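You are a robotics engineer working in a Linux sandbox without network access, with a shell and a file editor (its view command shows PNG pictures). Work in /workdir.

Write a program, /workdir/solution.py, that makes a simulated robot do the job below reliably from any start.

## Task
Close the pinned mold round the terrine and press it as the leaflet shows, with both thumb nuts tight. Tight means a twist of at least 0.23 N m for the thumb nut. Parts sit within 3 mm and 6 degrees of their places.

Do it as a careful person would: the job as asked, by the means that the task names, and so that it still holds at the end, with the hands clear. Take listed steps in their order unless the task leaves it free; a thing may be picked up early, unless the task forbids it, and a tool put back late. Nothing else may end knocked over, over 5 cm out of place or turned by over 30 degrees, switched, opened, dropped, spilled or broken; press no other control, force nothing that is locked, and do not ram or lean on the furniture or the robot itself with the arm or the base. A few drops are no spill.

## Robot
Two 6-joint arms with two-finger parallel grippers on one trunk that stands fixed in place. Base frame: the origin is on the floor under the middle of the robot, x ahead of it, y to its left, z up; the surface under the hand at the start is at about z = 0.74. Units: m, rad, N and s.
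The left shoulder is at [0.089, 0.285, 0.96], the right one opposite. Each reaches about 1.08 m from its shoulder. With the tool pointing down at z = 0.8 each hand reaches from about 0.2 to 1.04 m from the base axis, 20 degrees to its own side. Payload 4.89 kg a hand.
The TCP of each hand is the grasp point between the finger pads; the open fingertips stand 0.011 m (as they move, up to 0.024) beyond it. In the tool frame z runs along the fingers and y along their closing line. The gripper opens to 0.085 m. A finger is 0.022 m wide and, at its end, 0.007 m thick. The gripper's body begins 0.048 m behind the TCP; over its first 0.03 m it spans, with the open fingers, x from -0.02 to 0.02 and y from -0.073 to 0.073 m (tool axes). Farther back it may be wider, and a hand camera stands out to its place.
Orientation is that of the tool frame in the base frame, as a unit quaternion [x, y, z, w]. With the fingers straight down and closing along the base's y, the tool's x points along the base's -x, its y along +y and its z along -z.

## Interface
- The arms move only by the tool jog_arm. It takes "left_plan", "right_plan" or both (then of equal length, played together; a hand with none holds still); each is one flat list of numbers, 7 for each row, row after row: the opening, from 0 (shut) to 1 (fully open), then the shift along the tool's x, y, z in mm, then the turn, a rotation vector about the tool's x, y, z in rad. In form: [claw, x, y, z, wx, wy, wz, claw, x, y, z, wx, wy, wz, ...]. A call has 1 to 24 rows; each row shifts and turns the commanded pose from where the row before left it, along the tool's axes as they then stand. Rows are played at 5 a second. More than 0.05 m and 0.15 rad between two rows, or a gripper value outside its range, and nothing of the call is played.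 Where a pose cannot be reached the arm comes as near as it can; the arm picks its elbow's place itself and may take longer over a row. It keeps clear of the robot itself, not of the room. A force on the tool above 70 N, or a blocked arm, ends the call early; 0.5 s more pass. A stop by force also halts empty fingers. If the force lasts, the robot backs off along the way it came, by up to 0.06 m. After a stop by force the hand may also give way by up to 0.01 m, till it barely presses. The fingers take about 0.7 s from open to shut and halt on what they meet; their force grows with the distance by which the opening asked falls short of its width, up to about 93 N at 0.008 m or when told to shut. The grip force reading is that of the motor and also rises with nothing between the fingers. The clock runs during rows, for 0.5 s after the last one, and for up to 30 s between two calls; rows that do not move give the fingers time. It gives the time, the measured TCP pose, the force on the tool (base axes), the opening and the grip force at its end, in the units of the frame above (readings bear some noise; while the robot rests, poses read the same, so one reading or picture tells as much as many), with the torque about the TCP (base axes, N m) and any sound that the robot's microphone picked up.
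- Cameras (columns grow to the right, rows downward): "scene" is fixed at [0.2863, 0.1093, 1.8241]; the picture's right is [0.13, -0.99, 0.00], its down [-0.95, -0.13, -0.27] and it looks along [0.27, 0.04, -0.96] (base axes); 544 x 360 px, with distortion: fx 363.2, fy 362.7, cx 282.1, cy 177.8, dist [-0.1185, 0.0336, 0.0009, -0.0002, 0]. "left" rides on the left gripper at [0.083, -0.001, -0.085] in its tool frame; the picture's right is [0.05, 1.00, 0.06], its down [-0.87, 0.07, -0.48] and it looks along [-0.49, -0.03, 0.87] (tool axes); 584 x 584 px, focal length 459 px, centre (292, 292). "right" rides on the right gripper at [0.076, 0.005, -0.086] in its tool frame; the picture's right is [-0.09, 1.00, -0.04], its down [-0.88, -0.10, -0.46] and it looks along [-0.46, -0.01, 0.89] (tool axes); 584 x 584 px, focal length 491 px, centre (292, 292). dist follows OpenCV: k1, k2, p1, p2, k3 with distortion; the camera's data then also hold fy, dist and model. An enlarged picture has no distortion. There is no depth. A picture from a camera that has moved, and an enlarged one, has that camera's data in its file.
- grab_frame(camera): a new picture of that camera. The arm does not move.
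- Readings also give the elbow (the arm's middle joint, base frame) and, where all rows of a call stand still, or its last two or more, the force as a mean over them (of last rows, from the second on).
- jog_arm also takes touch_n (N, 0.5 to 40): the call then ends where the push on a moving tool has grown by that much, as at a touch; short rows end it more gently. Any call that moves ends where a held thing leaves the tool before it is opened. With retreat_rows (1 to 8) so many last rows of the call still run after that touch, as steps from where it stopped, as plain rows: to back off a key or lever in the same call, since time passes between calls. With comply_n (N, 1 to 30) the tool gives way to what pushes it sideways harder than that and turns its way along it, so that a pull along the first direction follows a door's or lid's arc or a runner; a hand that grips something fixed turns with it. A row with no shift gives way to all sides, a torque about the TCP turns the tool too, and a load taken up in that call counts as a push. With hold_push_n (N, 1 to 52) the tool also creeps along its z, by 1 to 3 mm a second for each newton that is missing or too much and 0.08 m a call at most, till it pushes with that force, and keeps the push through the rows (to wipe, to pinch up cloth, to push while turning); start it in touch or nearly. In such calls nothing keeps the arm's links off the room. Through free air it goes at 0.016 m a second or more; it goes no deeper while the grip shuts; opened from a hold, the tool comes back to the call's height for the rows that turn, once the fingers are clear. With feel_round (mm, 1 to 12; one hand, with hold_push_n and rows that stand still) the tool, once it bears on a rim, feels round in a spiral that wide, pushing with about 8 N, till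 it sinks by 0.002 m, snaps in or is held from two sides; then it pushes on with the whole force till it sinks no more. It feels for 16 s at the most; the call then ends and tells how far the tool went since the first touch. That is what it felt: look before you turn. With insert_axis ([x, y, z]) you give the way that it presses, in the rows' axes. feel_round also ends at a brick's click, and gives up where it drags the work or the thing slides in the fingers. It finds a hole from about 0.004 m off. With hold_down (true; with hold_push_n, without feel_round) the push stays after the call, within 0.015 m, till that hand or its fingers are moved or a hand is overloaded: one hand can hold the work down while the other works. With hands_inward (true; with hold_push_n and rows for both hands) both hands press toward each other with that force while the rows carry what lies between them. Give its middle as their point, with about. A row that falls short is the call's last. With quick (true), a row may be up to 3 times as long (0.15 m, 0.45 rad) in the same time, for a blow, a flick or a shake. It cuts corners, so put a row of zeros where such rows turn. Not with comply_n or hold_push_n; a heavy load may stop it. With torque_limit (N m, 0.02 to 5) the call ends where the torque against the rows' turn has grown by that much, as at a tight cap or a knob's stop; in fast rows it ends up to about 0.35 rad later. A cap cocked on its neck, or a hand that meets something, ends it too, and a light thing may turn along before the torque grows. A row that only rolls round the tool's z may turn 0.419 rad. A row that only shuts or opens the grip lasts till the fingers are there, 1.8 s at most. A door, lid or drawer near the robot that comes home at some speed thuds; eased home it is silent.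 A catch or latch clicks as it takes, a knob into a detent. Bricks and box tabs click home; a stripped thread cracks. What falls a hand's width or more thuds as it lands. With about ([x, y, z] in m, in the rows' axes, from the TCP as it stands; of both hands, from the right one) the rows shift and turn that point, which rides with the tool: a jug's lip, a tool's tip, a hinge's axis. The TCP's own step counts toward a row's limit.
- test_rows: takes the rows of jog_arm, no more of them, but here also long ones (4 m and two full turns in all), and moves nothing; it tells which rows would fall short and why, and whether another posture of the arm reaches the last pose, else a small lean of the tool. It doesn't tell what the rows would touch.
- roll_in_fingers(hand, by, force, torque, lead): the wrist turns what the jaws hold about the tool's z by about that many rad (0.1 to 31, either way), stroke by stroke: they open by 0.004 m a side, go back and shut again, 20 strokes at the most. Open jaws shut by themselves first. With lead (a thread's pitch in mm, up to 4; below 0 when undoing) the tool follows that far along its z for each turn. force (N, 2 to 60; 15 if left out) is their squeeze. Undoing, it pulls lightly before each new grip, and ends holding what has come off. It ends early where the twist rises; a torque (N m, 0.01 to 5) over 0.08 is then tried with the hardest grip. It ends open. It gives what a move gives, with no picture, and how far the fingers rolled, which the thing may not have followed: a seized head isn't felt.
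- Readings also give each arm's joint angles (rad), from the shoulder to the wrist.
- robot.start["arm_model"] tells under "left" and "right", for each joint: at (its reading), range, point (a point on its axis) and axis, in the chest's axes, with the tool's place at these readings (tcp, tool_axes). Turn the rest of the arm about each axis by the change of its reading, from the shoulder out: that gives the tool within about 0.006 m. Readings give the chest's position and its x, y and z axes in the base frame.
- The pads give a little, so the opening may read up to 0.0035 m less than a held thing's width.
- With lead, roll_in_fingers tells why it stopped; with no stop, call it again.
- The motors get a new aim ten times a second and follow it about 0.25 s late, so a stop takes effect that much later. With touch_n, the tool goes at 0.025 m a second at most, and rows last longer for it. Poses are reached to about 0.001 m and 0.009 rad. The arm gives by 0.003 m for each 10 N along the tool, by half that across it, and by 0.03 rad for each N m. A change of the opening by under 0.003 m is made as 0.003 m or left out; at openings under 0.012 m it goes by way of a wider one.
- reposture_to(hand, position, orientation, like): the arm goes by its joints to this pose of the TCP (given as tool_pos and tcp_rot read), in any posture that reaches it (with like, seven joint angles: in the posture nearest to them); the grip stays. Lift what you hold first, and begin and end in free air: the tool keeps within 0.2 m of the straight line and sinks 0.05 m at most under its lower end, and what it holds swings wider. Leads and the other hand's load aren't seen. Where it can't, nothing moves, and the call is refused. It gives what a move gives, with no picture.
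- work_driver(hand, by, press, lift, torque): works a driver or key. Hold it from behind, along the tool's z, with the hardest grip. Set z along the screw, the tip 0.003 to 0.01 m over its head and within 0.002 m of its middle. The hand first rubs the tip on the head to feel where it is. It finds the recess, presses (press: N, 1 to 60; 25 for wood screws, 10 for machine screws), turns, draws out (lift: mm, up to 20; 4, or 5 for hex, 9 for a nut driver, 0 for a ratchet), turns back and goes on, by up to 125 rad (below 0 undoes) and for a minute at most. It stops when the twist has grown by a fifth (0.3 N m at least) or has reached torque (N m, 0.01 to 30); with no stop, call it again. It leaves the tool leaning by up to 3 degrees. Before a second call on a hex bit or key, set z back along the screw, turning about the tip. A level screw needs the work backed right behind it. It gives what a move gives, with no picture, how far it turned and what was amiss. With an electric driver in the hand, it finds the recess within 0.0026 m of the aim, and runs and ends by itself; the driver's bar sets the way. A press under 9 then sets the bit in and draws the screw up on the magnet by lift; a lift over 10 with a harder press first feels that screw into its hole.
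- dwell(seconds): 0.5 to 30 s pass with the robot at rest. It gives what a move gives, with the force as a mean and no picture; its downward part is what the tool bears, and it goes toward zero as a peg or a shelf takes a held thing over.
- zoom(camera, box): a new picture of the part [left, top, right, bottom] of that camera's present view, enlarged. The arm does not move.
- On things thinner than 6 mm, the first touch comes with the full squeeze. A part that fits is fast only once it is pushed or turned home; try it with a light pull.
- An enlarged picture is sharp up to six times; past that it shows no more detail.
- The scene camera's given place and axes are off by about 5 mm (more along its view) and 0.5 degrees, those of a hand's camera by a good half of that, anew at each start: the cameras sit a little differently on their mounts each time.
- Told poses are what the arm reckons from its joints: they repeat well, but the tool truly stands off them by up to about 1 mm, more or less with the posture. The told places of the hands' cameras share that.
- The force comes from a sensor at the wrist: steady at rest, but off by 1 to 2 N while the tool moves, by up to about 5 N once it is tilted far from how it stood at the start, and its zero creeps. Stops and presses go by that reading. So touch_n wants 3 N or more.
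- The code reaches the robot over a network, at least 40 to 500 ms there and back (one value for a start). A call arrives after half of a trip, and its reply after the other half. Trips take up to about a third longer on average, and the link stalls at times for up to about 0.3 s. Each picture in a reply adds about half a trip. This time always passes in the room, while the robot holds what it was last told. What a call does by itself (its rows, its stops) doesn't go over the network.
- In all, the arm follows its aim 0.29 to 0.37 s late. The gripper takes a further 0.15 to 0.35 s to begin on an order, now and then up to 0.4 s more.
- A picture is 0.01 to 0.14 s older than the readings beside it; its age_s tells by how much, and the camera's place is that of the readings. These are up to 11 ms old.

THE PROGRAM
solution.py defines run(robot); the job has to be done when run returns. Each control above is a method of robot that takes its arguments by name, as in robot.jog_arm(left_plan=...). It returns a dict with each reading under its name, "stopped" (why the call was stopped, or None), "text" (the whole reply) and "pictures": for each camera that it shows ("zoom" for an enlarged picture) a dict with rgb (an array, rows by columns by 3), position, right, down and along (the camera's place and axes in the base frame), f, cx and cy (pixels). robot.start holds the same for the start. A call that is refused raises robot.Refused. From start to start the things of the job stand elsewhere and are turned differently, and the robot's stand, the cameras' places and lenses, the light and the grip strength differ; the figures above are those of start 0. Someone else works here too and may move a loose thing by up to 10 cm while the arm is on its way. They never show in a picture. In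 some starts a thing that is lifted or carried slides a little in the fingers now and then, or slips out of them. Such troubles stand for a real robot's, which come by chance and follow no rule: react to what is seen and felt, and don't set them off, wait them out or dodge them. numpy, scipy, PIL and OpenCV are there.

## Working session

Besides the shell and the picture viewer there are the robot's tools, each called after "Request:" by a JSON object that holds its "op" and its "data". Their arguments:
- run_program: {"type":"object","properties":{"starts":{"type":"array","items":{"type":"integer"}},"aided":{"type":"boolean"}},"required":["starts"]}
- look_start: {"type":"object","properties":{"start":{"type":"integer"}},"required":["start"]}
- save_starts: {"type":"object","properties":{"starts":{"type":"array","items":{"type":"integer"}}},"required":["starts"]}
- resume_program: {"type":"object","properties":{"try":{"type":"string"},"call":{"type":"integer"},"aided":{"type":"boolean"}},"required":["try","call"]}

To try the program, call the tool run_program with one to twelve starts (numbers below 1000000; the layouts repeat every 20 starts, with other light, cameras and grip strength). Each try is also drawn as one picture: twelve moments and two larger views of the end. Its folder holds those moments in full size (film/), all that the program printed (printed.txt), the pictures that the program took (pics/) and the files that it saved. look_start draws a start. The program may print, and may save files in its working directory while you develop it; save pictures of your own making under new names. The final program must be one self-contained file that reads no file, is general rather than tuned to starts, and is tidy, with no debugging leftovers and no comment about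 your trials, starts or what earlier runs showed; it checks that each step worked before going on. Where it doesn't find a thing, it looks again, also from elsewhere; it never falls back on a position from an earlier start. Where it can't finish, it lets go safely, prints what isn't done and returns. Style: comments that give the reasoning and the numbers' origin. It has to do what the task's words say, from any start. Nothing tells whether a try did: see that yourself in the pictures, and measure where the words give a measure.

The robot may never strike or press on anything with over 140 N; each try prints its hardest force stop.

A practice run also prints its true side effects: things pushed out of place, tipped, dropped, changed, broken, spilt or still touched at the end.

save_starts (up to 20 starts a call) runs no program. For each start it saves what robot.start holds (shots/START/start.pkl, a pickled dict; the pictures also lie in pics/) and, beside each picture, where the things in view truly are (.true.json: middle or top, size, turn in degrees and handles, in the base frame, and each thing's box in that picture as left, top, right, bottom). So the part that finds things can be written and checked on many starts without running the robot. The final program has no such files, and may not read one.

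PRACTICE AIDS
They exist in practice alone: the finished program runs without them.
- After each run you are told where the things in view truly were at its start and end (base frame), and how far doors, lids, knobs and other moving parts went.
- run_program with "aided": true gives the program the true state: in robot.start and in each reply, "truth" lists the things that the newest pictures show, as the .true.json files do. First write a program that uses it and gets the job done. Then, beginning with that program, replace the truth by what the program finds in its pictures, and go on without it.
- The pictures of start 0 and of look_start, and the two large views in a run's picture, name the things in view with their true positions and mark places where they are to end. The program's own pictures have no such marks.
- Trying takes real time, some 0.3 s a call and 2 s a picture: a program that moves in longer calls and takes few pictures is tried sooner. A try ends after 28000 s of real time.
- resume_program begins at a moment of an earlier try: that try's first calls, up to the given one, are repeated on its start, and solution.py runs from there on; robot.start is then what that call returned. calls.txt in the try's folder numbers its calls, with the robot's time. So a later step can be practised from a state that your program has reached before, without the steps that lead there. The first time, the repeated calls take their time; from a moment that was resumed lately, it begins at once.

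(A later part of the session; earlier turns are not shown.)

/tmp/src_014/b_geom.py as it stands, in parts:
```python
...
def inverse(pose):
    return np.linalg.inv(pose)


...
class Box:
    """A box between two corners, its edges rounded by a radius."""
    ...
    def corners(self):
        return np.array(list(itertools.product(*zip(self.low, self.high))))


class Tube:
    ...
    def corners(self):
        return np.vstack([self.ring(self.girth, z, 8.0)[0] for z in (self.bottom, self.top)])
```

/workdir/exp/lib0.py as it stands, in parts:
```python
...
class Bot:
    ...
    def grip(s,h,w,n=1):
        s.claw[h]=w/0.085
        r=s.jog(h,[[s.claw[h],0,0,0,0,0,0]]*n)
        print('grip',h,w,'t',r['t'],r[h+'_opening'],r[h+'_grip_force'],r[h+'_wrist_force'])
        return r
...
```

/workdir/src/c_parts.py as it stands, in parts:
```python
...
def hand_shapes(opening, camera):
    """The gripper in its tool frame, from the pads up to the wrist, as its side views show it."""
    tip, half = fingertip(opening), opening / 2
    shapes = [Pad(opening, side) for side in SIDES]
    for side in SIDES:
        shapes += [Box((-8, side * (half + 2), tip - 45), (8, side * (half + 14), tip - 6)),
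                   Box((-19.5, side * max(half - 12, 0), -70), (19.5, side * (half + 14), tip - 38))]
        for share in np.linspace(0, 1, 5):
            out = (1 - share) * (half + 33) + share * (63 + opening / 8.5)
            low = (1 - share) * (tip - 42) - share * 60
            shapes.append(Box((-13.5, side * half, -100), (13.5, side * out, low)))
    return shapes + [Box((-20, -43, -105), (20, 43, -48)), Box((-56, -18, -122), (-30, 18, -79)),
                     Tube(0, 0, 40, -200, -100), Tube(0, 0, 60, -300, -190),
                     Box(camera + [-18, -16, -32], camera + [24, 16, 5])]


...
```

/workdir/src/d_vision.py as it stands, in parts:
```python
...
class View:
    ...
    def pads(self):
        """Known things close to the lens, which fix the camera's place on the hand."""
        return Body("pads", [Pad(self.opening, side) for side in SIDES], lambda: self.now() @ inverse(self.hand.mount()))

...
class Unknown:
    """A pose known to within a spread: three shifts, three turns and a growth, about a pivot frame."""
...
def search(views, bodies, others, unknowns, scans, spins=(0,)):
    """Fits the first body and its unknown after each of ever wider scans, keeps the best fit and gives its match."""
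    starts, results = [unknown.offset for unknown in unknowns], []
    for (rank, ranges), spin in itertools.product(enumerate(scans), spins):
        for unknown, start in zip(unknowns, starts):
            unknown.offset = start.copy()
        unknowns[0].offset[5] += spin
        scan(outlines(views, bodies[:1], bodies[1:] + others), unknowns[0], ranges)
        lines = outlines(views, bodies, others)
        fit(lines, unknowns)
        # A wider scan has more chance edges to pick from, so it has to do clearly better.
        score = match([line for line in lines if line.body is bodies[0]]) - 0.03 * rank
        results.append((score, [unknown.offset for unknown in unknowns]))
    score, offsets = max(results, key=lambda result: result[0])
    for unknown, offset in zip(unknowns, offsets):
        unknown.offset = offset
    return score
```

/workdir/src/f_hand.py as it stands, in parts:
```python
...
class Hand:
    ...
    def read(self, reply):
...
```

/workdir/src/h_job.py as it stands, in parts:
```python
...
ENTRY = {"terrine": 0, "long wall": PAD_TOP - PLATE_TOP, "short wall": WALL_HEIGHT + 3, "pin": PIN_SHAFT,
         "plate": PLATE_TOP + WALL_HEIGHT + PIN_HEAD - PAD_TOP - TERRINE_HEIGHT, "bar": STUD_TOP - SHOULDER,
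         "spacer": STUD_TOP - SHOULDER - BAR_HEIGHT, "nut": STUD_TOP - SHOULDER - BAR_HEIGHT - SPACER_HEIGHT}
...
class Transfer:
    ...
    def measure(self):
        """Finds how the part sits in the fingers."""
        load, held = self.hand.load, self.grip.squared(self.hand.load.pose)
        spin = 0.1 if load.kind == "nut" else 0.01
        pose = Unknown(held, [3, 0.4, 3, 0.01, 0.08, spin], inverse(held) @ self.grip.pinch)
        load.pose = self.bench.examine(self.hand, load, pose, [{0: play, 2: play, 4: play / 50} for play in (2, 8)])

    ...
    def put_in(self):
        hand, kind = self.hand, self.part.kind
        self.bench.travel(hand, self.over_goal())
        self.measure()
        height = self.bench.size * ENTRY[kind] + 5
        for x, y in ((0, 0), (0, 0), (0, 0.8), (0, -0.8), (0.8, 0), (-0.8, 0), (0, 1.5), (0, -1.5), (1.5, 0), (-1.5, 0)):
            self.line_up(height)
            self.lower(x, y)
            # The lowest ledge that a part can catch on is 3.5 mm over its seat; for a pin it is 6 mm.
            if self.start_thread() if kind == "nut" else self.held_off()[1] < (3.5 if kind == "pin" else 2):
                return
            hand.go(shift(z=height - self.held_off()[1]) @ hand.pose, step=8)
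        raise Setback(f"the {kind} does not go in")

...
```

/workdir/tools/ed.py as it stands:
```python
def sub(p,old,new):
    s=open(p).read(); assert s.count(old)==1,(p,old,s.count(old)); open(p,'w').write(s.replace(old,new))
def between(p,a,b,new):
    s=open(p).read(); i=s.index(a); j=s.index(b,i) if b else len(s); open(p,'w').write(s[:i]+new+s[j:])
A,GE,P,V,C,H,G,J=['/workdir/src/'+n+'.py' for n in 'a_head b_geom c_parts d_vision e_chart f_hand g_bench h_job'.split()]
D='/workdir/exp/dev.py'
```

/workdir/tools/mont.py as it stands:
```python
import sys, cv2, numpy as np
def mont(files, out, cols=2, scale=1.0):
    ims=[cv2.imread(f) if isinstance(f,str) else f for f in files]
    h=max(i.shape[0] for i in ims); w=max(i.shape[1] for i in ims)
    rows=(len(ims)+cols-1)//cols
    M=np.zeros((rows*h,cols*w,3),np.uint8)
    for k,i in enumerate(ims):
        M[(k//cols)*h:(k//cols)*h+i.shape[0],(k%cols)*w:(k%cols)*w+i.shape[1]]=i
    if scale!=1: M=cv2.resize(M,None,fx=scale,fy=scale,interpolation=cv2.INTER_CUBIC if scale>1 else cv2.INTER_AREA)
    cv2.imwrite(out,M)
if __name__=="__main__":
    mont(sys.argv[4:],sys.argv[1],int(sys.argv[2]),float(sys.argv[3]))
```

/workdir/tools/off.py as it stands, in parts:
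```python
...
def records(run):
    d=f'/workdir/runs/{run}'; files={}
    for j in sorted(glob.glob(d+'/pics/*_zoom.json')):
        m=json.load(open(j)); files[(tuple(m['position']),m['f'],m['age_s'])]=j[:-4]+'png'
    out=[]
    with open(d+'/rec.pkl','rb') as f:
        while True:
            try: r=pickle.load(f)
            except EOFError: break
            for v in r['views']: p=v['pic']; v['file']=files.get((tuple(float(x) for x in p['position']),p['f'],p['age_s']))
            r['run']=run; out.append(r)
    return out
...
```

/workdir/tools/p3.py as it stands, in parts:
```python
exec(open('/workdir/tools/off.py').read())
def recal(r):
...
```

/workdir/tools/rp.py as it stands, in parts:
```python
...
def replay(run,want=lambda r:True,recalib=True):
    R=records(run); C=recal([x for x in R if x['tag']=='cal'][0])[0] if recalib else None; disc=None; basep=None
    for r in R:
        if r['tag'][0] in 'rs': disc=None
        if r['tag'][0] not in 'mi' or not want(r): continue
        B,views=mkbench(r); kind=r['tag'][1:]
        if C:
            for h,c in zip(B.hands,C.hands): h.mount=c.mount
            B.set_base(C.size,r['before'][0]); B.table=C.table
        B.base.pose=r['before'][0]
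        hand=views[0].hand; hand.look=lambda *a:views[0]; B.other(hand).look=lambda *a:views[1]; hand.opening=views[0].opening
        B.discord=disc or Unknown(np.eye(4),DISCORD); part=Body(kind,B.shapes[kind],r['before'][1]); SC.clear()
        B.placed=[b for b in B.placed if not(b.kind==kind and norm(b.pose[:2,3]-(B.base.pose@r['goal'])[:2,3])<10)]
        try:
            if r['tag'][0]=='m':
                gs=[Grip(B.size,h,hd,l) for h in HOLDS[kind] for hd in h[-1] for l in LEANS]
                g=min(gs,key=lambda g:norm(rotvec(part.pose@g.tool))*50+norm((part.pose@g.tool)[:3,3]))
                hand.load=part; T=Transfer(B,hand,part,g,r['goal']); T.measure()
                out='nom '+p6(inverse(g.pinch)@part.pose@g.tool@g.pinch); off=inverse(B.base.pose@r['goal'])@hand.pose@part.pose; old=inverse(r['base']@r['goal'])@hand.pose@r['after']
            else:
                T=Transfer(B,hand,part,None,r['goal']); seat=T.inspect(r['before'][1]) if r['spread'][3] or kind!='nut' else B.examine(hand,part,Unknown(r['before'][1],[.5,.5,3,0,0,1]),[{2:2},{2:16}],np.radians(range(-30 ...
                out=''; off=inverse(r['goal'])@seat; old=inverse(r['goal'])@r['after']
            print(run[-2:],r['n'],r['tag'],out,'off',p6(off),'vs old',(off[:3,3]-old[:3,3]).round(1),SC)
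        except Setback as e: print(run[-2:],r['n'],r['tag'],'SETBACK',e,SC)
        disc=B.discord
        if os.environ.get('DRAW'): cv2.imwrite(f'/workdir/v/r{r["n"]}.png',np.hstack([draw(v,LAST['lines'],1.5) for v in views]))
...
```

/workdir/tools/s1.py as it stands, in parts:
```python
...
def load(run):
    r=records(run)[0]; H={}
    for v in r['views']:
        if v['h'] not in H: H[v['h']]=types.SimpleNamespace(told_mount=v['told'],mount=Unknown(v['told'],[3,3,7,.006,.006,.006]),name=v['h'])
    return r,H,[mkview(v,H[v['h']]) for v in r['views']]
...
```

View /workdir/v/r246.png

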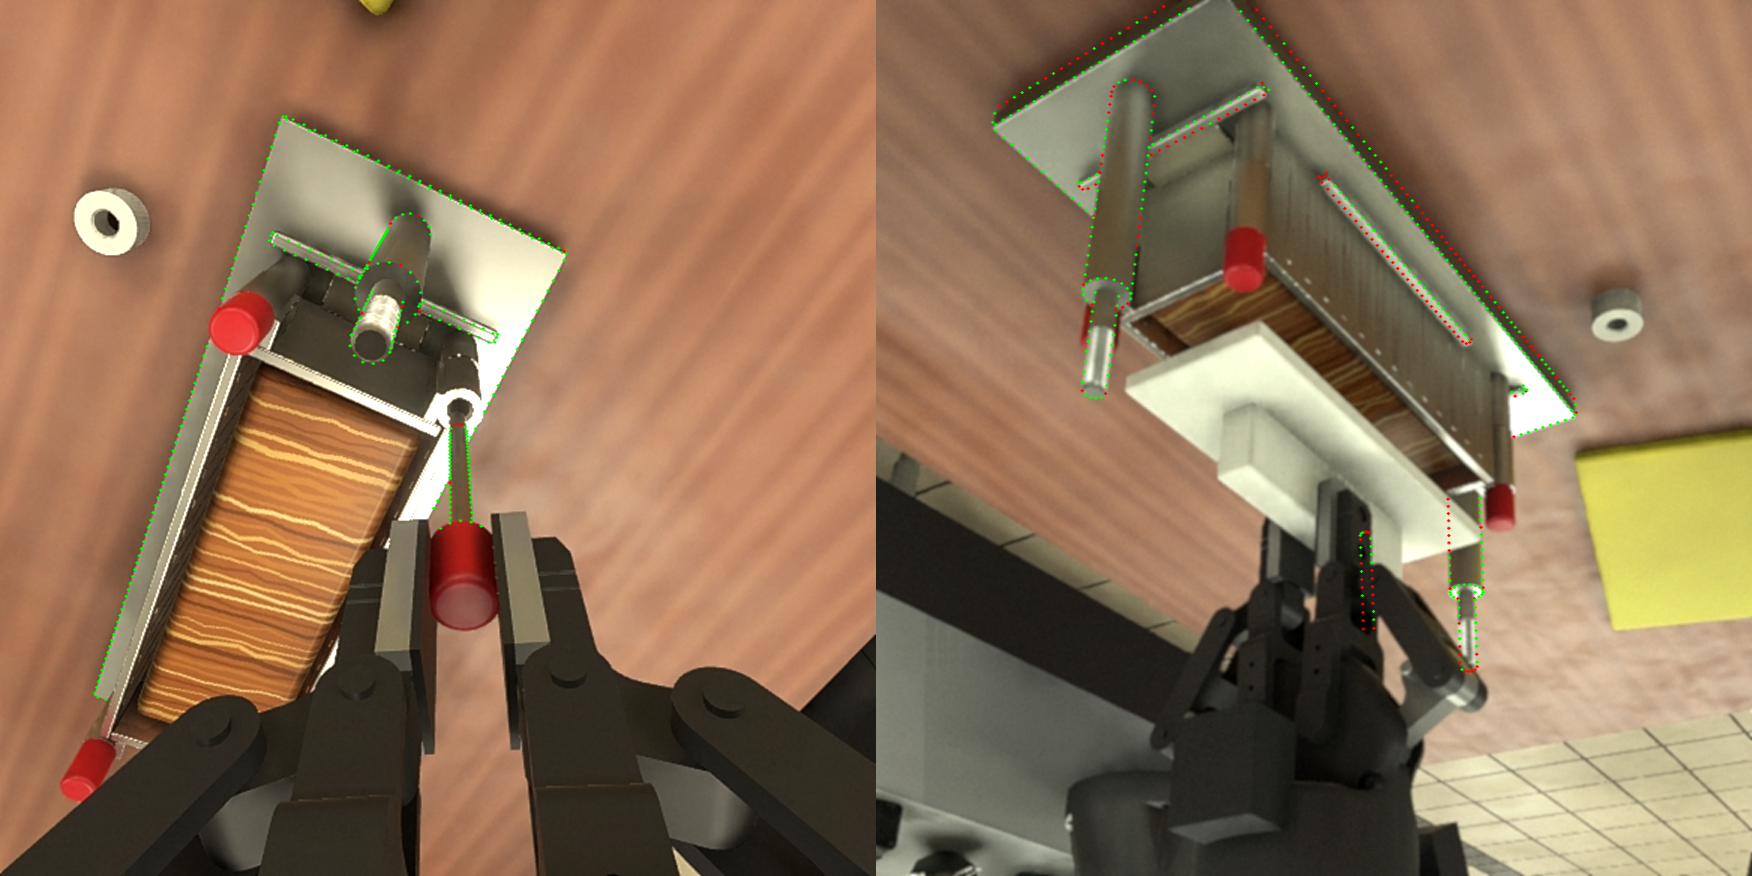

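```bash
cd /workdir && ls runs/014_start25/pics | head -8; grep -c zoom runs/014_start25/calls.txt; ls runs/014_start25/pics/*zoom.png | wc -l; python3 - <<'EOF'
exec(open('/workdir/tools/ed.py').read())
sub(P,"side * max(half - 12, 0), -70)","side * min(half + 1, max(half - 12, 7)), -70)")
sub(J,'''        spin = 0.1 if load.kind == "nut" else 0.01
        pose = Unknown(held, [3, 0.4, 3, 0.01, 0.08, spin], inverse(held) @ self.grip.pinch)
''','''        # The taller a part is, the nearer its rim it is held, and the more it can sway between the pads.
        sway, spin = load.corners()[:, 2].max() / 6000, 0.1 if load.kind == "nut" else 0.01
        pose = Unknown(held, [3, 0.4, 3, sway, 0.08, spin], inverse(held) @ self.grip.pinch)
''')
O='/workdir/tools/off.py'
between(O,"    d=f'/workdir/runs/{run}'; files={}","    out=[]\n","""    d=f'/workdir/runs/{run}'
    files=dict(zip([int(l.split()[0]) for l in open(d+'/calls.txt') if 'zoom' in l],sorted(glob.glob(d+'/pics/*_zoom.png'))))
""")
sub(O,"p=v['pic']; v['file']=files.get((tuple(float(x) for x in p['position']),p['f'],p['age_s']))","v['file']=files.get(v['n'])")
EOF
python3 tools/rp.py '^[mi](ter|pin|bar|short)' 014_start20 014_start26 | cut -c1-170
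```

```text
000_left.json
000_left.png
000_right.json
000_right.png
000_scene.json
000_scene.png
005_zoom.json
005_zoom.png
280
280
20 80 mterrine nom [ 0.3 -0.3 -8.5] [-1 -1 7] off [ -1. 0.5 156.2] [-6 3 -6] vs old [-0.8  0.3  1.5] [0.74, 0.59]
20 84 mterrine nom [ 0.6 -0.1 -8.1] [-1 6 4] off [-0.9 -0.2 4.7] [-6 -4 -3] vs old [-0.4  1.8  1.7] [0.66, 0.65]
20 87 mterrine nom [ 0.5 -0.1 -8.4] [-2 1 5] off [-0.4 1. 6.8] [-22 -6 -4] vs old [-0.4  1.   1.4] [0.68, 0.6]
20 92 iterrine  off [-0.7 0.4 0.3] [0 0 1] vs old [-0.1 -0.5  0.9] [0.69, 0.69]
20 148 mshort wall nom [0.7 0.1 0.9] [11 -5 9] off [ -0.2 0.4 158.1] [14 -1 -5] vs old [-0.  -0.1  0.3] [0.7, 0.61]
20 151 mshort wall nom [0.4 0. 1.3] [11 -3 7] off [ 0.4 -0.1 73.4] [8 1 6] vs old [ 0.1 -0.   0.5] [0.72, 0.61]
20 158 ishort wall  off [ 0.3 -0.7 0.3] [ 1 -1 10] vs old [ 0.  -0.1  0.2] [0.69, 0.58]
20 168 mshort wall nom [ 1.3 -0.1 0.5] [ 0 -2 8] off [ 0.1 1.9 158. ] [2 6 0] vs old [0.2 0.3 0.2] [0.72, 0.56]
20 171 mshort wall nom [ 0.8 -0.1 1.3] [-2 -1 5] off [ 0.8 -0.2 73. ] [-3 0 3] vs old [ 0.4  0.1 -0.4] [0.72, 0.53]
20 178 ishort wall  off [-0.6 0.1 0.7] [4 7 2] vs old [ 0.1 -0.   0. ] [0.73, 0.6]
20 188 mpin nom [0.8 0.1 0.5] [ 6 14 0] off [ 1.6 2.3 164.2] [13 3 -2] vs old [-0.1 -0.4  0.2] [0.72, 0.47]
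20 191 mpin nom [1. 0.1 0.3] [ 7 -4 0] off [ 0.3 -1.3 76.9] [-21 5 -2] vs old [0.3 0.4 0.3] [0.72, 0.57]
20 194 mpin nom [1. 0.1 0.3] [ 4 -3 0] off [ 0.2 0.7 77.2] [ 4 -7 5] vs old [ 0.4 -0.1  0.2] [0.72, 0.59]
20 200 ipin  off [ 0.6 -0.6 0.4] [ 1 -1 -3] vs old [ 0.1 -0.   0. ] [0.72, 0.83]
20 210 mpin nom [0.6 0.1 0.2] [ 2 17 0] off [ -1.2 0.1 165.9] [13 13 4] vs old [-0.3 -0.1 -0.4] [0.76, 0.57]
20 213 mpin nom [0.5 0.2 0.4] [ 7 22 0] off [-0.9 -0.4 76.1] [-2 3 -2] vs old [-0.9  1.1 -1. ] [0.74, 0.46]
20 216 mpin nom [0.1 0.1 0.8] [ 7 38 0] off [-1.2 2.4 75. ] [43 19 -2] vs old [-0.4  0.3  0.8] [0.74, 0.57]
20 219 mpin nom [-0.6 0.1 1.6] [ 4 88 0] off [-1.7 3.3 77.2] [51 16 5] vs old [-3.2  5.7 -1.8] [0.73, 0.57]
20 222 mpin nom [0.1 0.1 0.8] [ 0 37 0] off [-1.4 2.2 74.7] [42 17 4] vs old [-1.1  2.4 -1.2] [0.74, 0.56]
20 229 ipin  off [-0.1 0.3 0.5] [ 0 -1 2] vs old [-0.1  0.   0. ] [0.76, 0.77]
20 239 mpin nom [ 0.5 -0. 0.8] [4 1 0] off [ 1. -0.8 164. ] [ 7 -8 1] vs old [ 0.6 -0.6  0. ] [0.73, 0.57]
20 242 mpin nom [0.2 0. 1. ] [ 4 14 0] off [ 2.2 -2.5 75.8] [-16 -28 2] vs old [-0.  -0.2  1. ] [0.71, 0.56]
20 245 mpin nom [ 0.6 -0. 0.5] [ 0 -10 0] off [-0.9 0.6 78.1] [11 20 1] vs old [-0.1 -0.4  0.7] [0.71, 0.48]
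20 253 ipin  off [-1. -1.3 0.2] [0 8 0] vs old [-0.1 -0.2 -0.1] [0.72, 0.75]
20 263 mpin nom [ 0.3 0.1 -0.5] [ 9 21 0] off [ 1.6 0.9 166. ] [ 17 -28 -1] vs old [-0.3  0.   0.4] [0.73, 0.57]
20 266 mpin nom [ 1.2 0.1 -1.6] [ 3 -9 0] off [-1.2 -1.4 77.5] [-8 30 0] vs old [ 0.5  0.1 -0. ] [0.75, 0.57]
20 269 mpin nom [ 1.1 0.1 -1.5] [ 2 -8 0] off [ 0.8 0.3 76.6] [ 1 -14 0] vs old [-0.1  0.1  0.2] [0.73, 0.59]
20 275 ipin  off [-1.4 0.5 1.4] [ 2 6 -1] vs old [-0.   0.1 -0.1] [0.74, 0.72]
20 308 mbar nom [-1.9 -0.2 0.5] [1 8 0] off [-2.4 -0.1 64.4] [ 3 -4 0] vs old [-0.2 -0.4  0.3] [0.75, 0.86]
20 311 mbar nom [-1.9 -0.1 1.5] [0 8 1] off [-0.3 -0.8 47.4] [-18 -7 -1] vs old [-0.3 -0.4  0.3] [0.75, 0.84]
20 317 ibar  off [ 0.1 -0.4 0.8] [26 3 3] vs old [-0.1 -0.2  2.1] [0.76, 0.85]
26 141 mterrine nom [-0.7 0.3 -9.2] [-1 -5 8] off [ 2.7 -1. 155.2] [ 4 -7 -13] vs old [ 3.9 -0.3 -0.4] [0.72, 0.51]
26 145 mterrine nom [ 1.6 -0.6 -6.7] [ -4 -15 -1] off [ 0.6 -0.8 1.3] [ 19 -17 4] vs old [ 2.   0.4 -1.3] [0.68, 0.58]
26 148 mterrine nom [ 2. -0. -7.4] [-1 2 0] off [1.4 1.2 4.4] [ 17 -17 -5] vs old [ 2.  -0.6  1.7] [0.69, 0.51]
26 151 mterrine nom [ 1.7 -0.1 -7.3] [-1 1 1] off [ 2.4 -0.1 6.8] [ 3 -4 5] vs old [ 2.6 -1.   1.5] [0.68, 0.51]
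26 156 iterrine SETBACK the terrine did not stay in its place [0.73, 0.83]
26 215 mshort wall nom [ 1. 0.1 -0.1] [-2 -3 8] off [ -0.1 -0.4 156.6] [-3 2 -3] vs old [ 0.3 -0.1  0.1] [0.74, 0.67]
26 218 mshort wall nom [ 0.9 0.1 -0. ] [-2 -3 7] off [ 0.7 0. 72.7] [ 6 -12 0] vs old [ 0.2 -0.1  0.3] [0.74, 0.65]
26 223 mshort wall nom [0.8 0.1 0.2] [ 1 -3 6] off [-0.6 0.2 72.6] [ 7 -2 1] vs old [ 0.2 -0.1  0.4] [0.74, 0.67]
26 228 mshort wall nom [ 0.9 0. -0. ] [ 3 -4 4] off [-0.2 -0. 73.3] [ 2 -8 4] vs old [ 0.3 -0.2  0.4] [0.74, 0.68]
26 233 mshort wall nom [0.9 0.1 0.1] [ 4 11 2] off [ 0.1 0.3 72.9] [ 0 -17 -1] vs old [ 1.1 -0.1  0.3] [0.75, 0.67]
26 238 mshort wall nom [ 1. 0.1 -0.1] [ 2 -5 2] off [ 0.2 0.7 72.8] [ 1 -3 -3] vs old [ 0.2 -0.1  0.3] [0.74, 0.65]
26 243 mshort wall nom [0.8 0. 0.1] [ 4 -5 1] off [-0.6 -0.7 73.4] [ 1 4 -2] vs old [ 0.2 -0.2  0.5] [0.74, 0.66]
26 248 mshort wall nom [0.8 0. 0.2] [ 6 11 0] off [ 1.1 0.1 72.7] [ 1 -22 -4] vs old [ 1.2 -0.1  0.2] [0.73, 0.64]
26 253 mshort wall nom [ 1. 0.1 -0.2] [ 6 -6 -2] off [-0.1 0. 73.6] [ 2 -8 1] vs old [ 0.2 -0.2  0.3] [0.74, 0.68]
26 258 mshort wall nom [ 0.8 0. -0.1] [10 -5 -1] off [ 0.2 -0.1 73. ] [ 2 -6 1] vs old [ 0.2 -0.2  0.4] [0.73, 0.67]
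26 263 mshort wall nom [ 0.8 -0. -0. ] [11 -6 -1] off [-0.8 -0.1 73. ] [0 6 1] vs old [ 0.2 -0.3  0.4] [0.72, 0.68]
26 334 mshort wall nom [0.8 0. 0.1] [2 0 3] off [ 0.5 0.9 157.9] [-8 6 -7] vs old [ 0.3 -0.1  0.4] [0.73, 0.61]
26 337 mshort wall nom [0.6 0. 0.3] [3 1 4] off [ 0.3 -0.4 72.2] [ 3 -9 2] vs old [ 0.2 -0.2  0.4] [0.73, 0.65]
26 342 mshort wall nom [ 0.9 0.1 -0. ] [ 2 1 -1] off [ 1.1 0.5 73.5] [ 3 -6 2] vs old [ 0.2 -0.2  0.3] [0.72, 0.62]
26 347 mshort wall nom [0.7 0.1 0.1] [4 0 1] off [ 0. 0.4 72.1] [ 0 -1 0] vs old [ 0.2 -0.2  0.4] [0.73, 0.63]
26 352 mshort wall nom [ 0.9 0.1 -0.1] [ 4 -1 -1] off [-0.1 -0.3 73.1] [-5 -1 3] vs old [ 0.2 -0.2  0.2] [0.73, 0.63]
26 357 mshort wall nom [ 0.9 0.1 -0.1] [ 6 -1 -2] off [ 0.7 0.2 72.7] [-2 -2 -1] vs old [ 0.2 -0.1  0.3] [0.74, 0.63]
26 362 mshort wall nom [ 1. 0.1 -0.2] [ 8 -2 -2] off [ 0.5 0. 72.8] [-3 2 -1] vs old [ 0.3 -0.2  0.3] [0.73, 0.62]
26 367 mshort wall nom [ 0.8 0. -0.1] [ 8 -1 -3] off [ 0.5 0.5 72.5] [-2 -4 -4] vs old [ 0.3 -0.2  0.5] [0.73, 0.64]
26 372 mshort wall nom [ 0.9 0. -0.2] [ 8 -1 -5] off [ 0.8 0. 73. ] [-6 -6 -7] vs old [ 0.2 -0.1  0.2] [0.73, 0.64]
26 377 mshort wall nom [ 0.9 0. -0.3] [ 8 -1 -6] off [ 0.2 -1.1 72.3] [-10 0 1] vs old [ 0.2 -0.2  0.3] [0.72, 0.62]
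26 382 mshort wall nom [ 0.8 0. -0.1] [12 -2 -6] off [ 0.3 -0.5 72.7] [-3 -8 -4] vs old [ 0.2 -0.3  0.3] [0.72, 0.63]
26 453 mshort wall nom [ 0.6 0. -0.3] [-4 -5 -1] off [ 0.7 -0. 156.4] [-8 4 -2] vs old [0.3 0.  0.2] [0.73, 0.62]
26 456 mshort wall nom [ 0.3 0. -0. ] [-2 -3 -1] off [ 0.2 0.2 71.8] [ 5 -12 -2] vs old [ 0.1 -0.1  0.2] [0.73, 0.67]
26 461 mshort wall nom [ 0.4 0. -0.2] [ 1 -4 -1] off [-0.5 0.3 72.5] [ 1 -2 -2] vs old [ 0.2 -0.1  0.2] [0.73, 0.63]
26 466 mshort wall nom [ 0.4 0. -0.1] [ 2 -5 -2] off [ 0.2 0.4 73.4] [-2 -2 -2] vs old [ 0.2 -0.2  0.4] [0.72, 0.63]
26 471 mshort wall nom [ 0.6 0. -0.5] [ 6 -7 -2] off [ 0.1 0.6 73.4] [ 6 2 -2] vs old [ 0.2 -0.2  0.2] [0.73, 0.63]
26 476 mshort wall nom [ 0.5 0. -0.4] [11 -6 -4] off [ 0. 0.8 73.4] [ 0 -5 -1] vs old [ 0.2 -0.3  0.5] [0.73, 0.64]
26 481 mshort wall nom [ 0.4 -0. -0.2] [12 -6 -3] off [ 0.3 0.1 72.3] [ 2 -7 -3] vs old [ 0.2 -0.3  0.5] [0.72, 0.65]
26 486 mshort wall nom [ 0.4 -0. -0.3] [11 -6 -4] off [ 0.1 1.1 73.6] [-3 -5 -2] vs old [ 0.3 -0.3  0.6] [0.72, 0.63]
26 491 mshort wall nom [ 0.4 -0. -0.4] [13 -6 -5] off [-0.7 -0.2 73.1] [-3 -3 -1] vs old [ 0.3 -0.3  0.4] [0.73, 0.65]
26 496 mshort wall nom [ 0.5 0.1 -0.5] [10 -8 -4] off [-0.3 0.1 72.6] [ 0 -2 -4] vs old [ 0.2 -0.3  0.3] [0.73, 0.64]
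26 501 mshort wall nom [ 0.5 0. -0.5] [11 -7 -6] off [-0.5 0. 72.6] [-5 1 6] vs old [ 0.3 -0.3  0.4] [0.73, 0.65]
26 572 mshort wall nom [ 0.3 -0. 0.3] [-1 3 -6] off [ -0.1 -0.7 157.5] [-2 7 -4] vs old [ 0.2 -0.1  0.3] [0.73, 0.63]
26 575 mshort wall nom [ 0.1 -0. 0.5] [ 2 5 -7] off [ 1.2 -1.2 71.9] [ 5 -15 -2] vs old [ 0.1 -0.1  0.2] [0.73, 0.64]
26 578 mshort wall nom [ 0. -0. 0.8] [ 3 22 -6] off [ 0.8 0.5 72. ] [ -1 -26 -3] vs old [1.1 0.  0. ] [0.72, 0.64]
26 583 mshort wall nom [-0.1 0. 0.8] [ 2 4 -5] off [ 0.5 0.6 73.1] [ 6 -5 -5] vs old [ 0.1 -0.1  0.3] [0.73, 0.66]
26 588 mshort wall nom [-0. 0. 0.7] [ 6 4 -6] off [ 0.6 -0.5 72.6] [-5 -3 -4] vs old [ 0.2 -0.2  0.3] [0.72, 0.62]
26 593 mshort wall nom [0.1 0. 0.5] [ 6 3 -7] off [ 0.5 0.1 72.5] [ 1 -9 -5] vs old [ 0.2 -0.2  0.2] [0.73, 0.64]
26 598 mshort wall nom [0.1 0. 0.4] [10 3 -6] off [-0.1 0.2 72.3] [ 5 -4 -8] vs old [ 0.2 -0.2  0.4] [0.74, 0.63]
26 603 mshort wall nom [-0.1 0. 0.6] [13 2 -4] off [ 0.3 -0.5 73. ] [ -3 -3 -12] vs old [ 0.2 -0.3  0.4] [0.73, 0.63]
26 608 mshort wall nom [ 0.1 -0. 0.3] [16 2 -8] off [ 0.5 0.2 73.4] [-7 -5 0] vs old [ 0.2 -0.3  0.5] [0.73, 0.62]
26 613 mshort wall nom [ 0.2 -0. 0.2] [13 1 -8] off [ 0.4 0.2 72.8] [ 1 1 -2] vs old [ 0.2 -0.4  0.4] [0.72, 0.64]
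26 618 mshort wall nom [ 0.1 -0. 0.3] [15 2 -8] off [ 0.7 0.3 73.3] [ 2 -6 -4] vs old [ 0.2 -0.3  0.3] [0.72, 0.63]
26 623 mshort wall nom [ 0.1 -0. 0.3] [13 2 -9] off [ 0.6 0.4 72.4] [-6 -3 -5] vs old [ 0.2 -0.4  0.6] [0.73, 0.64]
26 694 mshort wall nom [ 0.4 0. -0.4] [ 2 -10 -2] off [ 0.2 -0.7 159.5] [-4 11 -3] vs old [ 0.2 -0.1  0.5] [0.73, 0.65]
26 697 mshort wall nom [ 0.4 0. -0.4] [ 3 -9 -3] off [-0.4 -0.3 72.7] [ 1 -9 -1] vs old [ 0.2 -0.1  0.3] [0.73, 0.65]
26 702 mshort wall nom [ 0.4 0. -0.4] [ 3 -9 -4] off [-0.4 -0.3 73. ] [-1 -8 0] vs old [ 0.2 -0.1  0.4] [0.73, 0.67]
26 707 mshort wall nom [ 0.3 0. -0.2] [ 8 7 -4] off [ 1.1 -0.1 72.7] [ -1 -23 -8] vs old [ 1.1 -0.   0.2] [0.73, 0.66]
26 712 mshort wall nom [ 0.3 0. -0.4] [ 7 -10 -4] off [-0.8 0.4 72.9] [ 1 6 -9] vs old [ 0.3 -0.2  0.3] [0.74, 0.64]
26 717 mshort wall nom [ 0.4 0.1 -0.5] [ 10 -12 -4] off [ 0.4 -0.8 73.3] [-3 -1 -3] vs old [ 0.3 -0.3  0.5] [0.74, 0.64]
26 722 mshort wall nom [ 0.3 0. -0.3] [ 12 -11 -5] off [-0.4 0.2 73. ] [-4 -5 -2] vs old [ 0.3 -0.3  0.6] [0.73, 0.66]
26 727 mshort wall nom [ 0.3 -0. -0.4] [ 11 -11 -7] off [ 0.5 0.4 72.9] [ -7 -10 0] vs old [ 0.3 -0.4  0.6] [0.74, 0.63]
26 732 mshort wall nom [ 0.3 -0. -0.4] [ 11 -11 -6] off [-0.5 -0. 72.6] [-8 -2 1] vs old [ 0.3 -0.4  0.6] [0.74, 0.64]
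26 737 mshort wall nom [ 0.3 -0. -0.4] [ 11 -11 -7] off [ 0.3 -0.4 73. ] [-8 -4 1] vs old [ 0.2 -0.4  0.6] [0.74, 0.66]
26 742 mshort wall nom [ 0.3 -0. -0.5] [ 12 -12 -7] off [-0.7 -0.6 73.3] [-3 0 4] vs old [ 0.2 -0.4  0.4] [0.73, 0.65]
```

```bash
cd /workdir && DRAW=1 python3 tools/rp.py 'mpin#219' 014_start20 | cut -c1-170;DRAW=1 python3 tools/rp.py 'mterrine#151' 014_start26 | cut -c1-170; python3 -c "
import cv2,numpy as np
cv2.imwrite('v/a.png',np.vstack([cv2.imread('v/r219.png'),cv2.imread('v/r151.png')]))"
```

```text
20 219 mpin nom [-0.6 0.1 1.6] [ 3 88 0] off [-1.6 3.3 77.2] [51 15 5] vs old [-3.2  5.7 -1.8] [0.73, 0.6]
26 151 mterrine nom [ 2. -0. -7.4] [-1 0 0] off [ 2.4 -0. 6.8] [ 3 -4 5] vs old [ 2.6 -1.   1.5] [0.69, 0.5]
```

View /workdir/v/a.png

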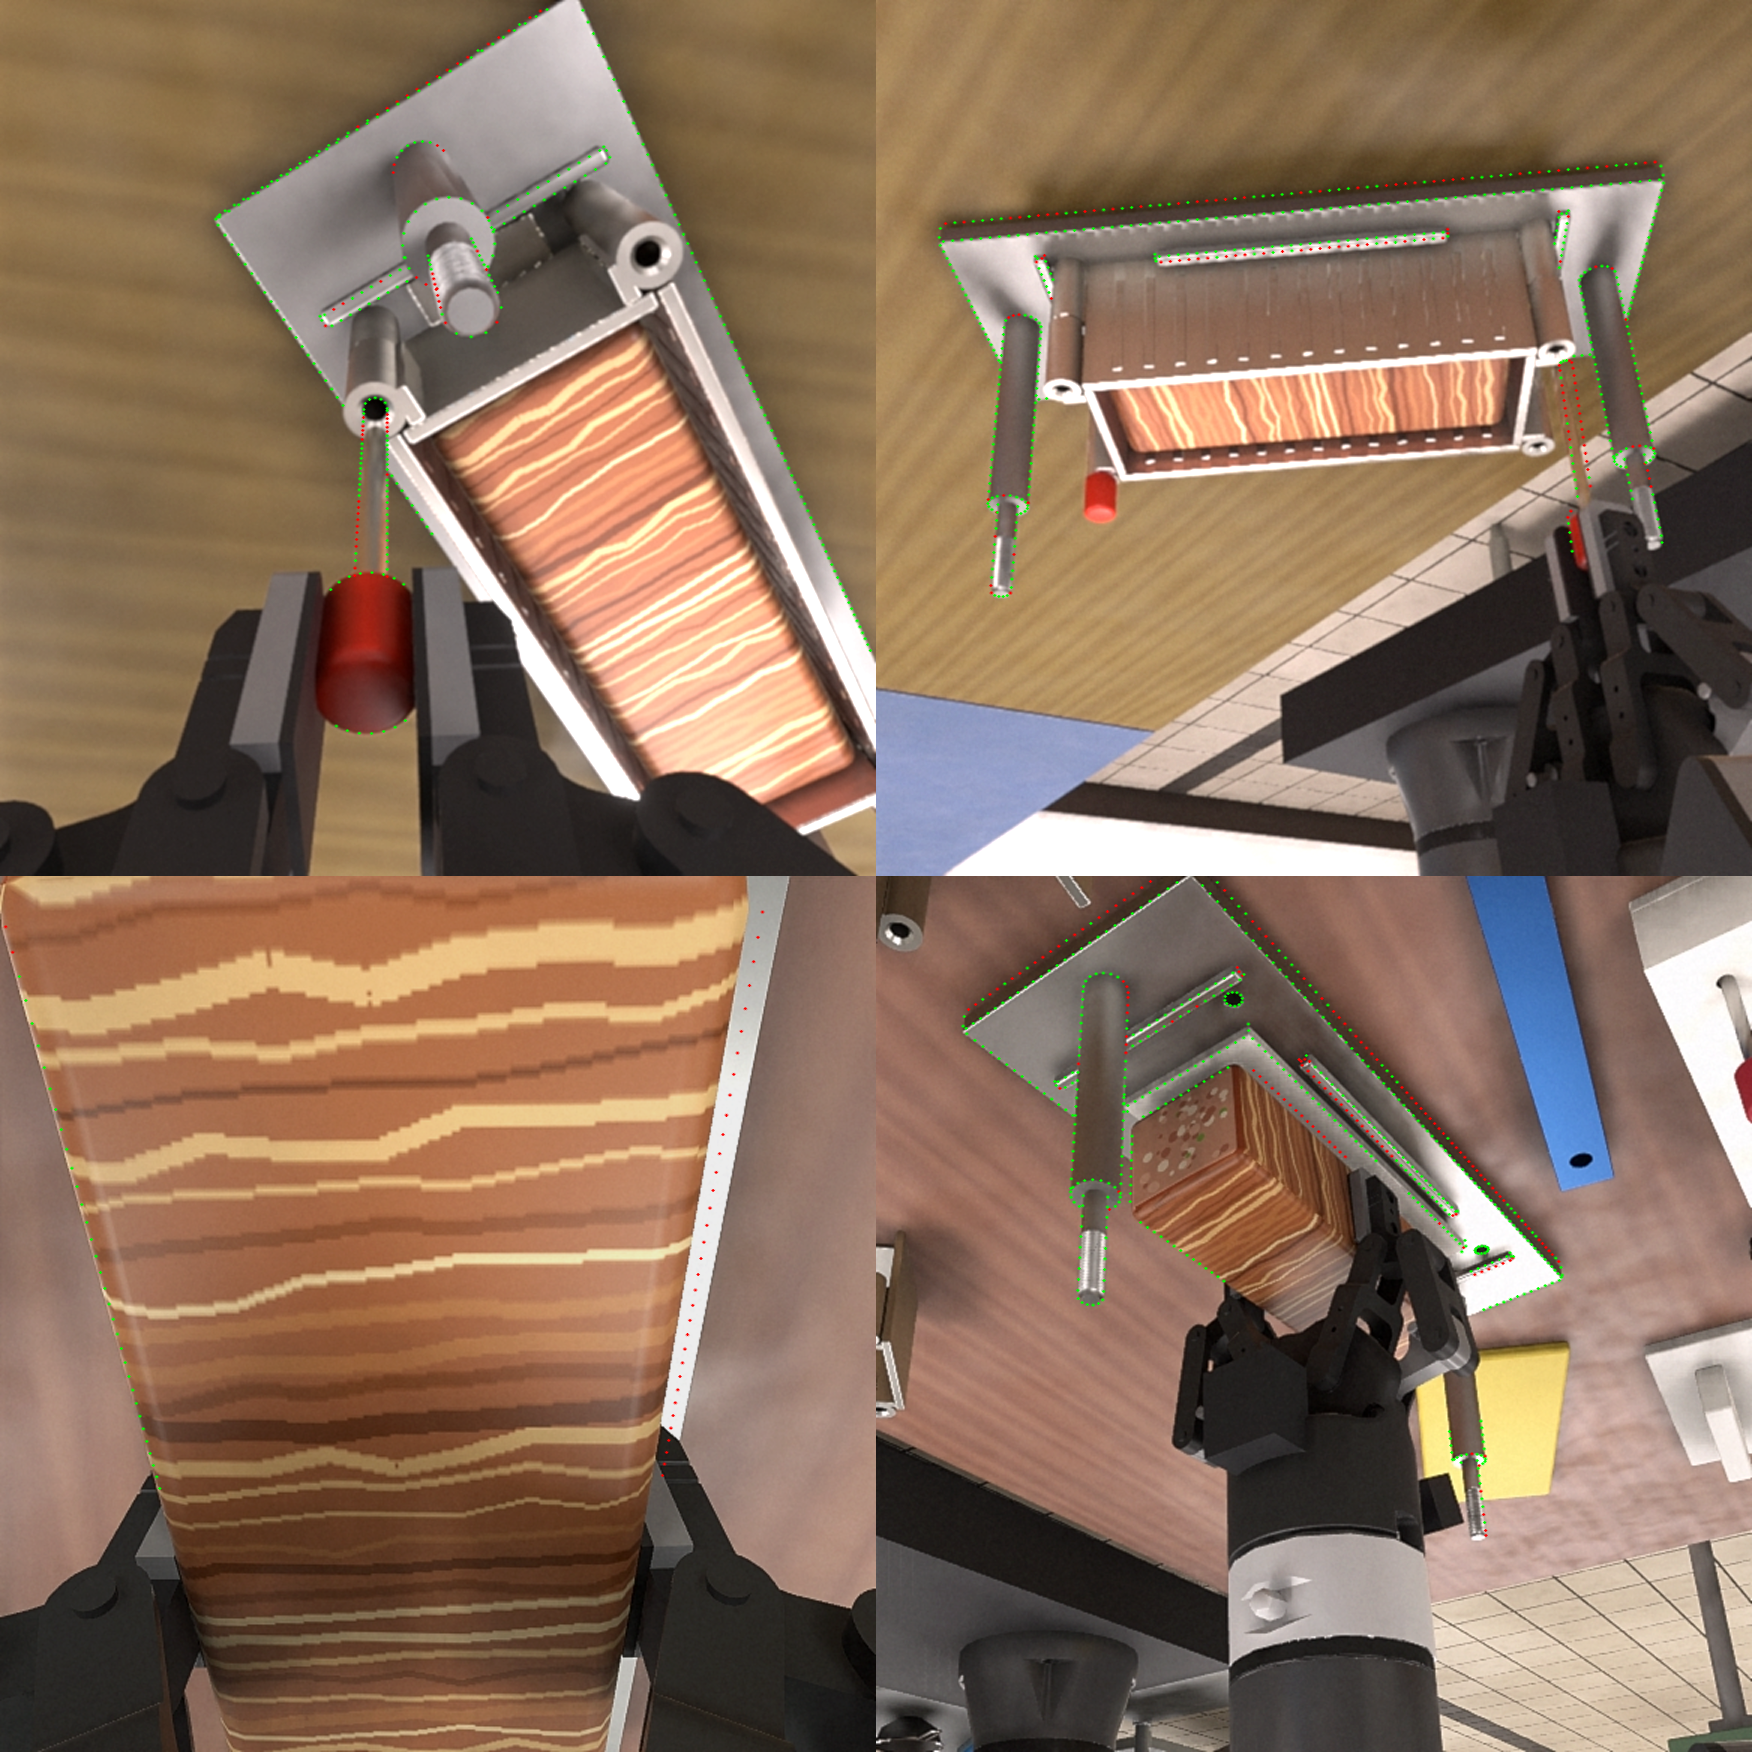

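```bash
cd /workdir && python3 - <<'EOF'
exec(open('/workdir/tools/ed.py').read())
sub(J,"for play in (2, 8)])","for play in (0.5, 2.5, 8)])")
sub(V,"- 0.03 * rank","- 0.025 * rank")
sub(J,'''        height = self.bench.size * ENTRY[kind] + 5
''','''        # Close over its hole, the hole's rim would pass for a pin's tip.
        height = self.bench.size * ENTRY[kind] + (22 if kind == "pin" else 5)
''')
sub('/workdir/tools/rp.py',"                hand.load=part;","                if kind=='terrine': w=hand.opening/2+float(os.environ.get('W',0)); b=part.shapes[0]; part.shapes=[Box([b.low[0],-w,0],[b.high[0],w,b.high[2]],b.radius,False)]\n                hand.load=part;")
EOF
for w in 0 0.5; do W=$w python3 tools/rp.py 'mterrine' 014_start2{0,5,6} | cut -c1-170; done
```

```text
20 80 mterrine nom [ -0.2 -0.2 -10.6] [-1 1 4] off [ -1.5 -1.4 156.9] [-6 1 -3] vs old [-1.2 -1.7  2.1] [0.74, 0.6]
20 84 mterrine nom [ 0.3 -0.2 -10.4] [0 8 3] off [-1.2 -1.8 5.7] [-5 -6 -3] vs old [-0.7  0.1  2.7] [0.72, 0.62]
20 87 mterrine nom [ 0.1 -0.1 -10.4] [0 8 3] off [-0.4 -0. 7.5] [-20 -13 -3] vs old [-0.5 -0.1  2.1] [0.72, 0.62]
25 80 mterrine nom [ 0.1 -0.2 -12.4] [ -2 -68 2] off [ -0.9 -0.2 148.7] [-9 67 -1] vs old [-0.2 -0.9  4.6] [0.71, 0.74]
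25 84 mterrine nom [ 0. -0.3 -12.6] [ -3 -71 2] off [-0.1 -1.3 10.7] [-16 16 -3] vs old [ 0.  -0.7  3.7] [0.69, 0.87]
26 141 mterrine nom [ 1. -0.7 -8.1] [-5 -4 2] off [ 0.8 -1. 154.3] [ 7 -6 -8] vs old [ 2.  -0.3 -1.2] [0.72, 0.65]
26 145 mterrine nom [ 1.2 -0.6 -8.2] [-5 3 0] off [0.2 0.6 3. ] [20 1 2] vs old [1.6 1.8 0.3] [0.68, 0.79]
26 148 mterrine nom [ 1.5 -0.6 -8. ] [-4 5 0] off [1.7 2.1 5.3] [ 20 -14 -6] vs old [2.3 0.3 2.6] [0.69, 0.78]
26 151 mterrine nom [ 0.7 -0.5 -8.5] [-3 -4 -3] off [ 3.6 -0.4 7.9] [ 5 -9 8] vs old [ 3.8 -1.4  2.6] [0.69, 0.7]
20 80 mterrine nom [-0. -0.2 -9.7] [-1 0 5] off [ -1.3 -0.6 156.7] [-6 2 -4] vs old [-1.1 -0.8  1.9] [0.74, 0.6]
20 84 mterrine nom [ 0.4 -0.2 -9.7] [0 3 4] off [-1.3 -2.1 5.8] [-5 -1 -3] vs old [-0.8 -0.2  2.8] [0.68, 0.63]
20 87 mterrine nom [ 0.2 -0.1 -9.8] [0 0 4] off [-0.6 -0.3 7.7] [-20 -5 -4] vs old [-0.7 -0.3  2.2] [0.72, 0.59]
25 80 mterrine nom [ -0.1 -0.2 -11.7] [ -3 -80 0] off [ -1.5 -0.3 148.3] [-10 79 1] vs old [-0.8 -1.   4.3] [0.71, 0.7]
25 84 mterrine nom [ -0. -0.4 -11.5] [ -1 -77 3] off [-0.2 -1.1 9.6] [-15 21 -4] vs old [-0.1 -0.6  2.6] [0.69, 0.77]
26 141 mterrine nom [-1. 0.1 -9.6] [-4 -6 7] off [ 3. -1.5 155.5] [ 6 -8 -13] vs old [ 4.2 -0.8 -0. ] [0.72, 0.51]
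26 145 mterrine nom [ 1.1 -0.5 -7.7] [-4 -7 -3] off [ 0.8 -0.8 2.4] [19 -9 6] vs old [ 2.2  0.4 -0.3] [0.68, 0.63]
26 148 mterrine nom [ 1.4 -0.5 -7.5] [-3 -5 -4] off [2.2 0.9 4.7] [ 19 -23 -1] vs old [ 2.8 -1.   2. ] [0.69, 0.63]
26 151 mterrine nom [ 1.2 -0.5 -7.5] [-3 -4 -3] off [ 3.1 -0.4 7.2] [ 4 -9 8] vs old [ 3.3 -1.3  1.9] [0.69, 0.64]
```

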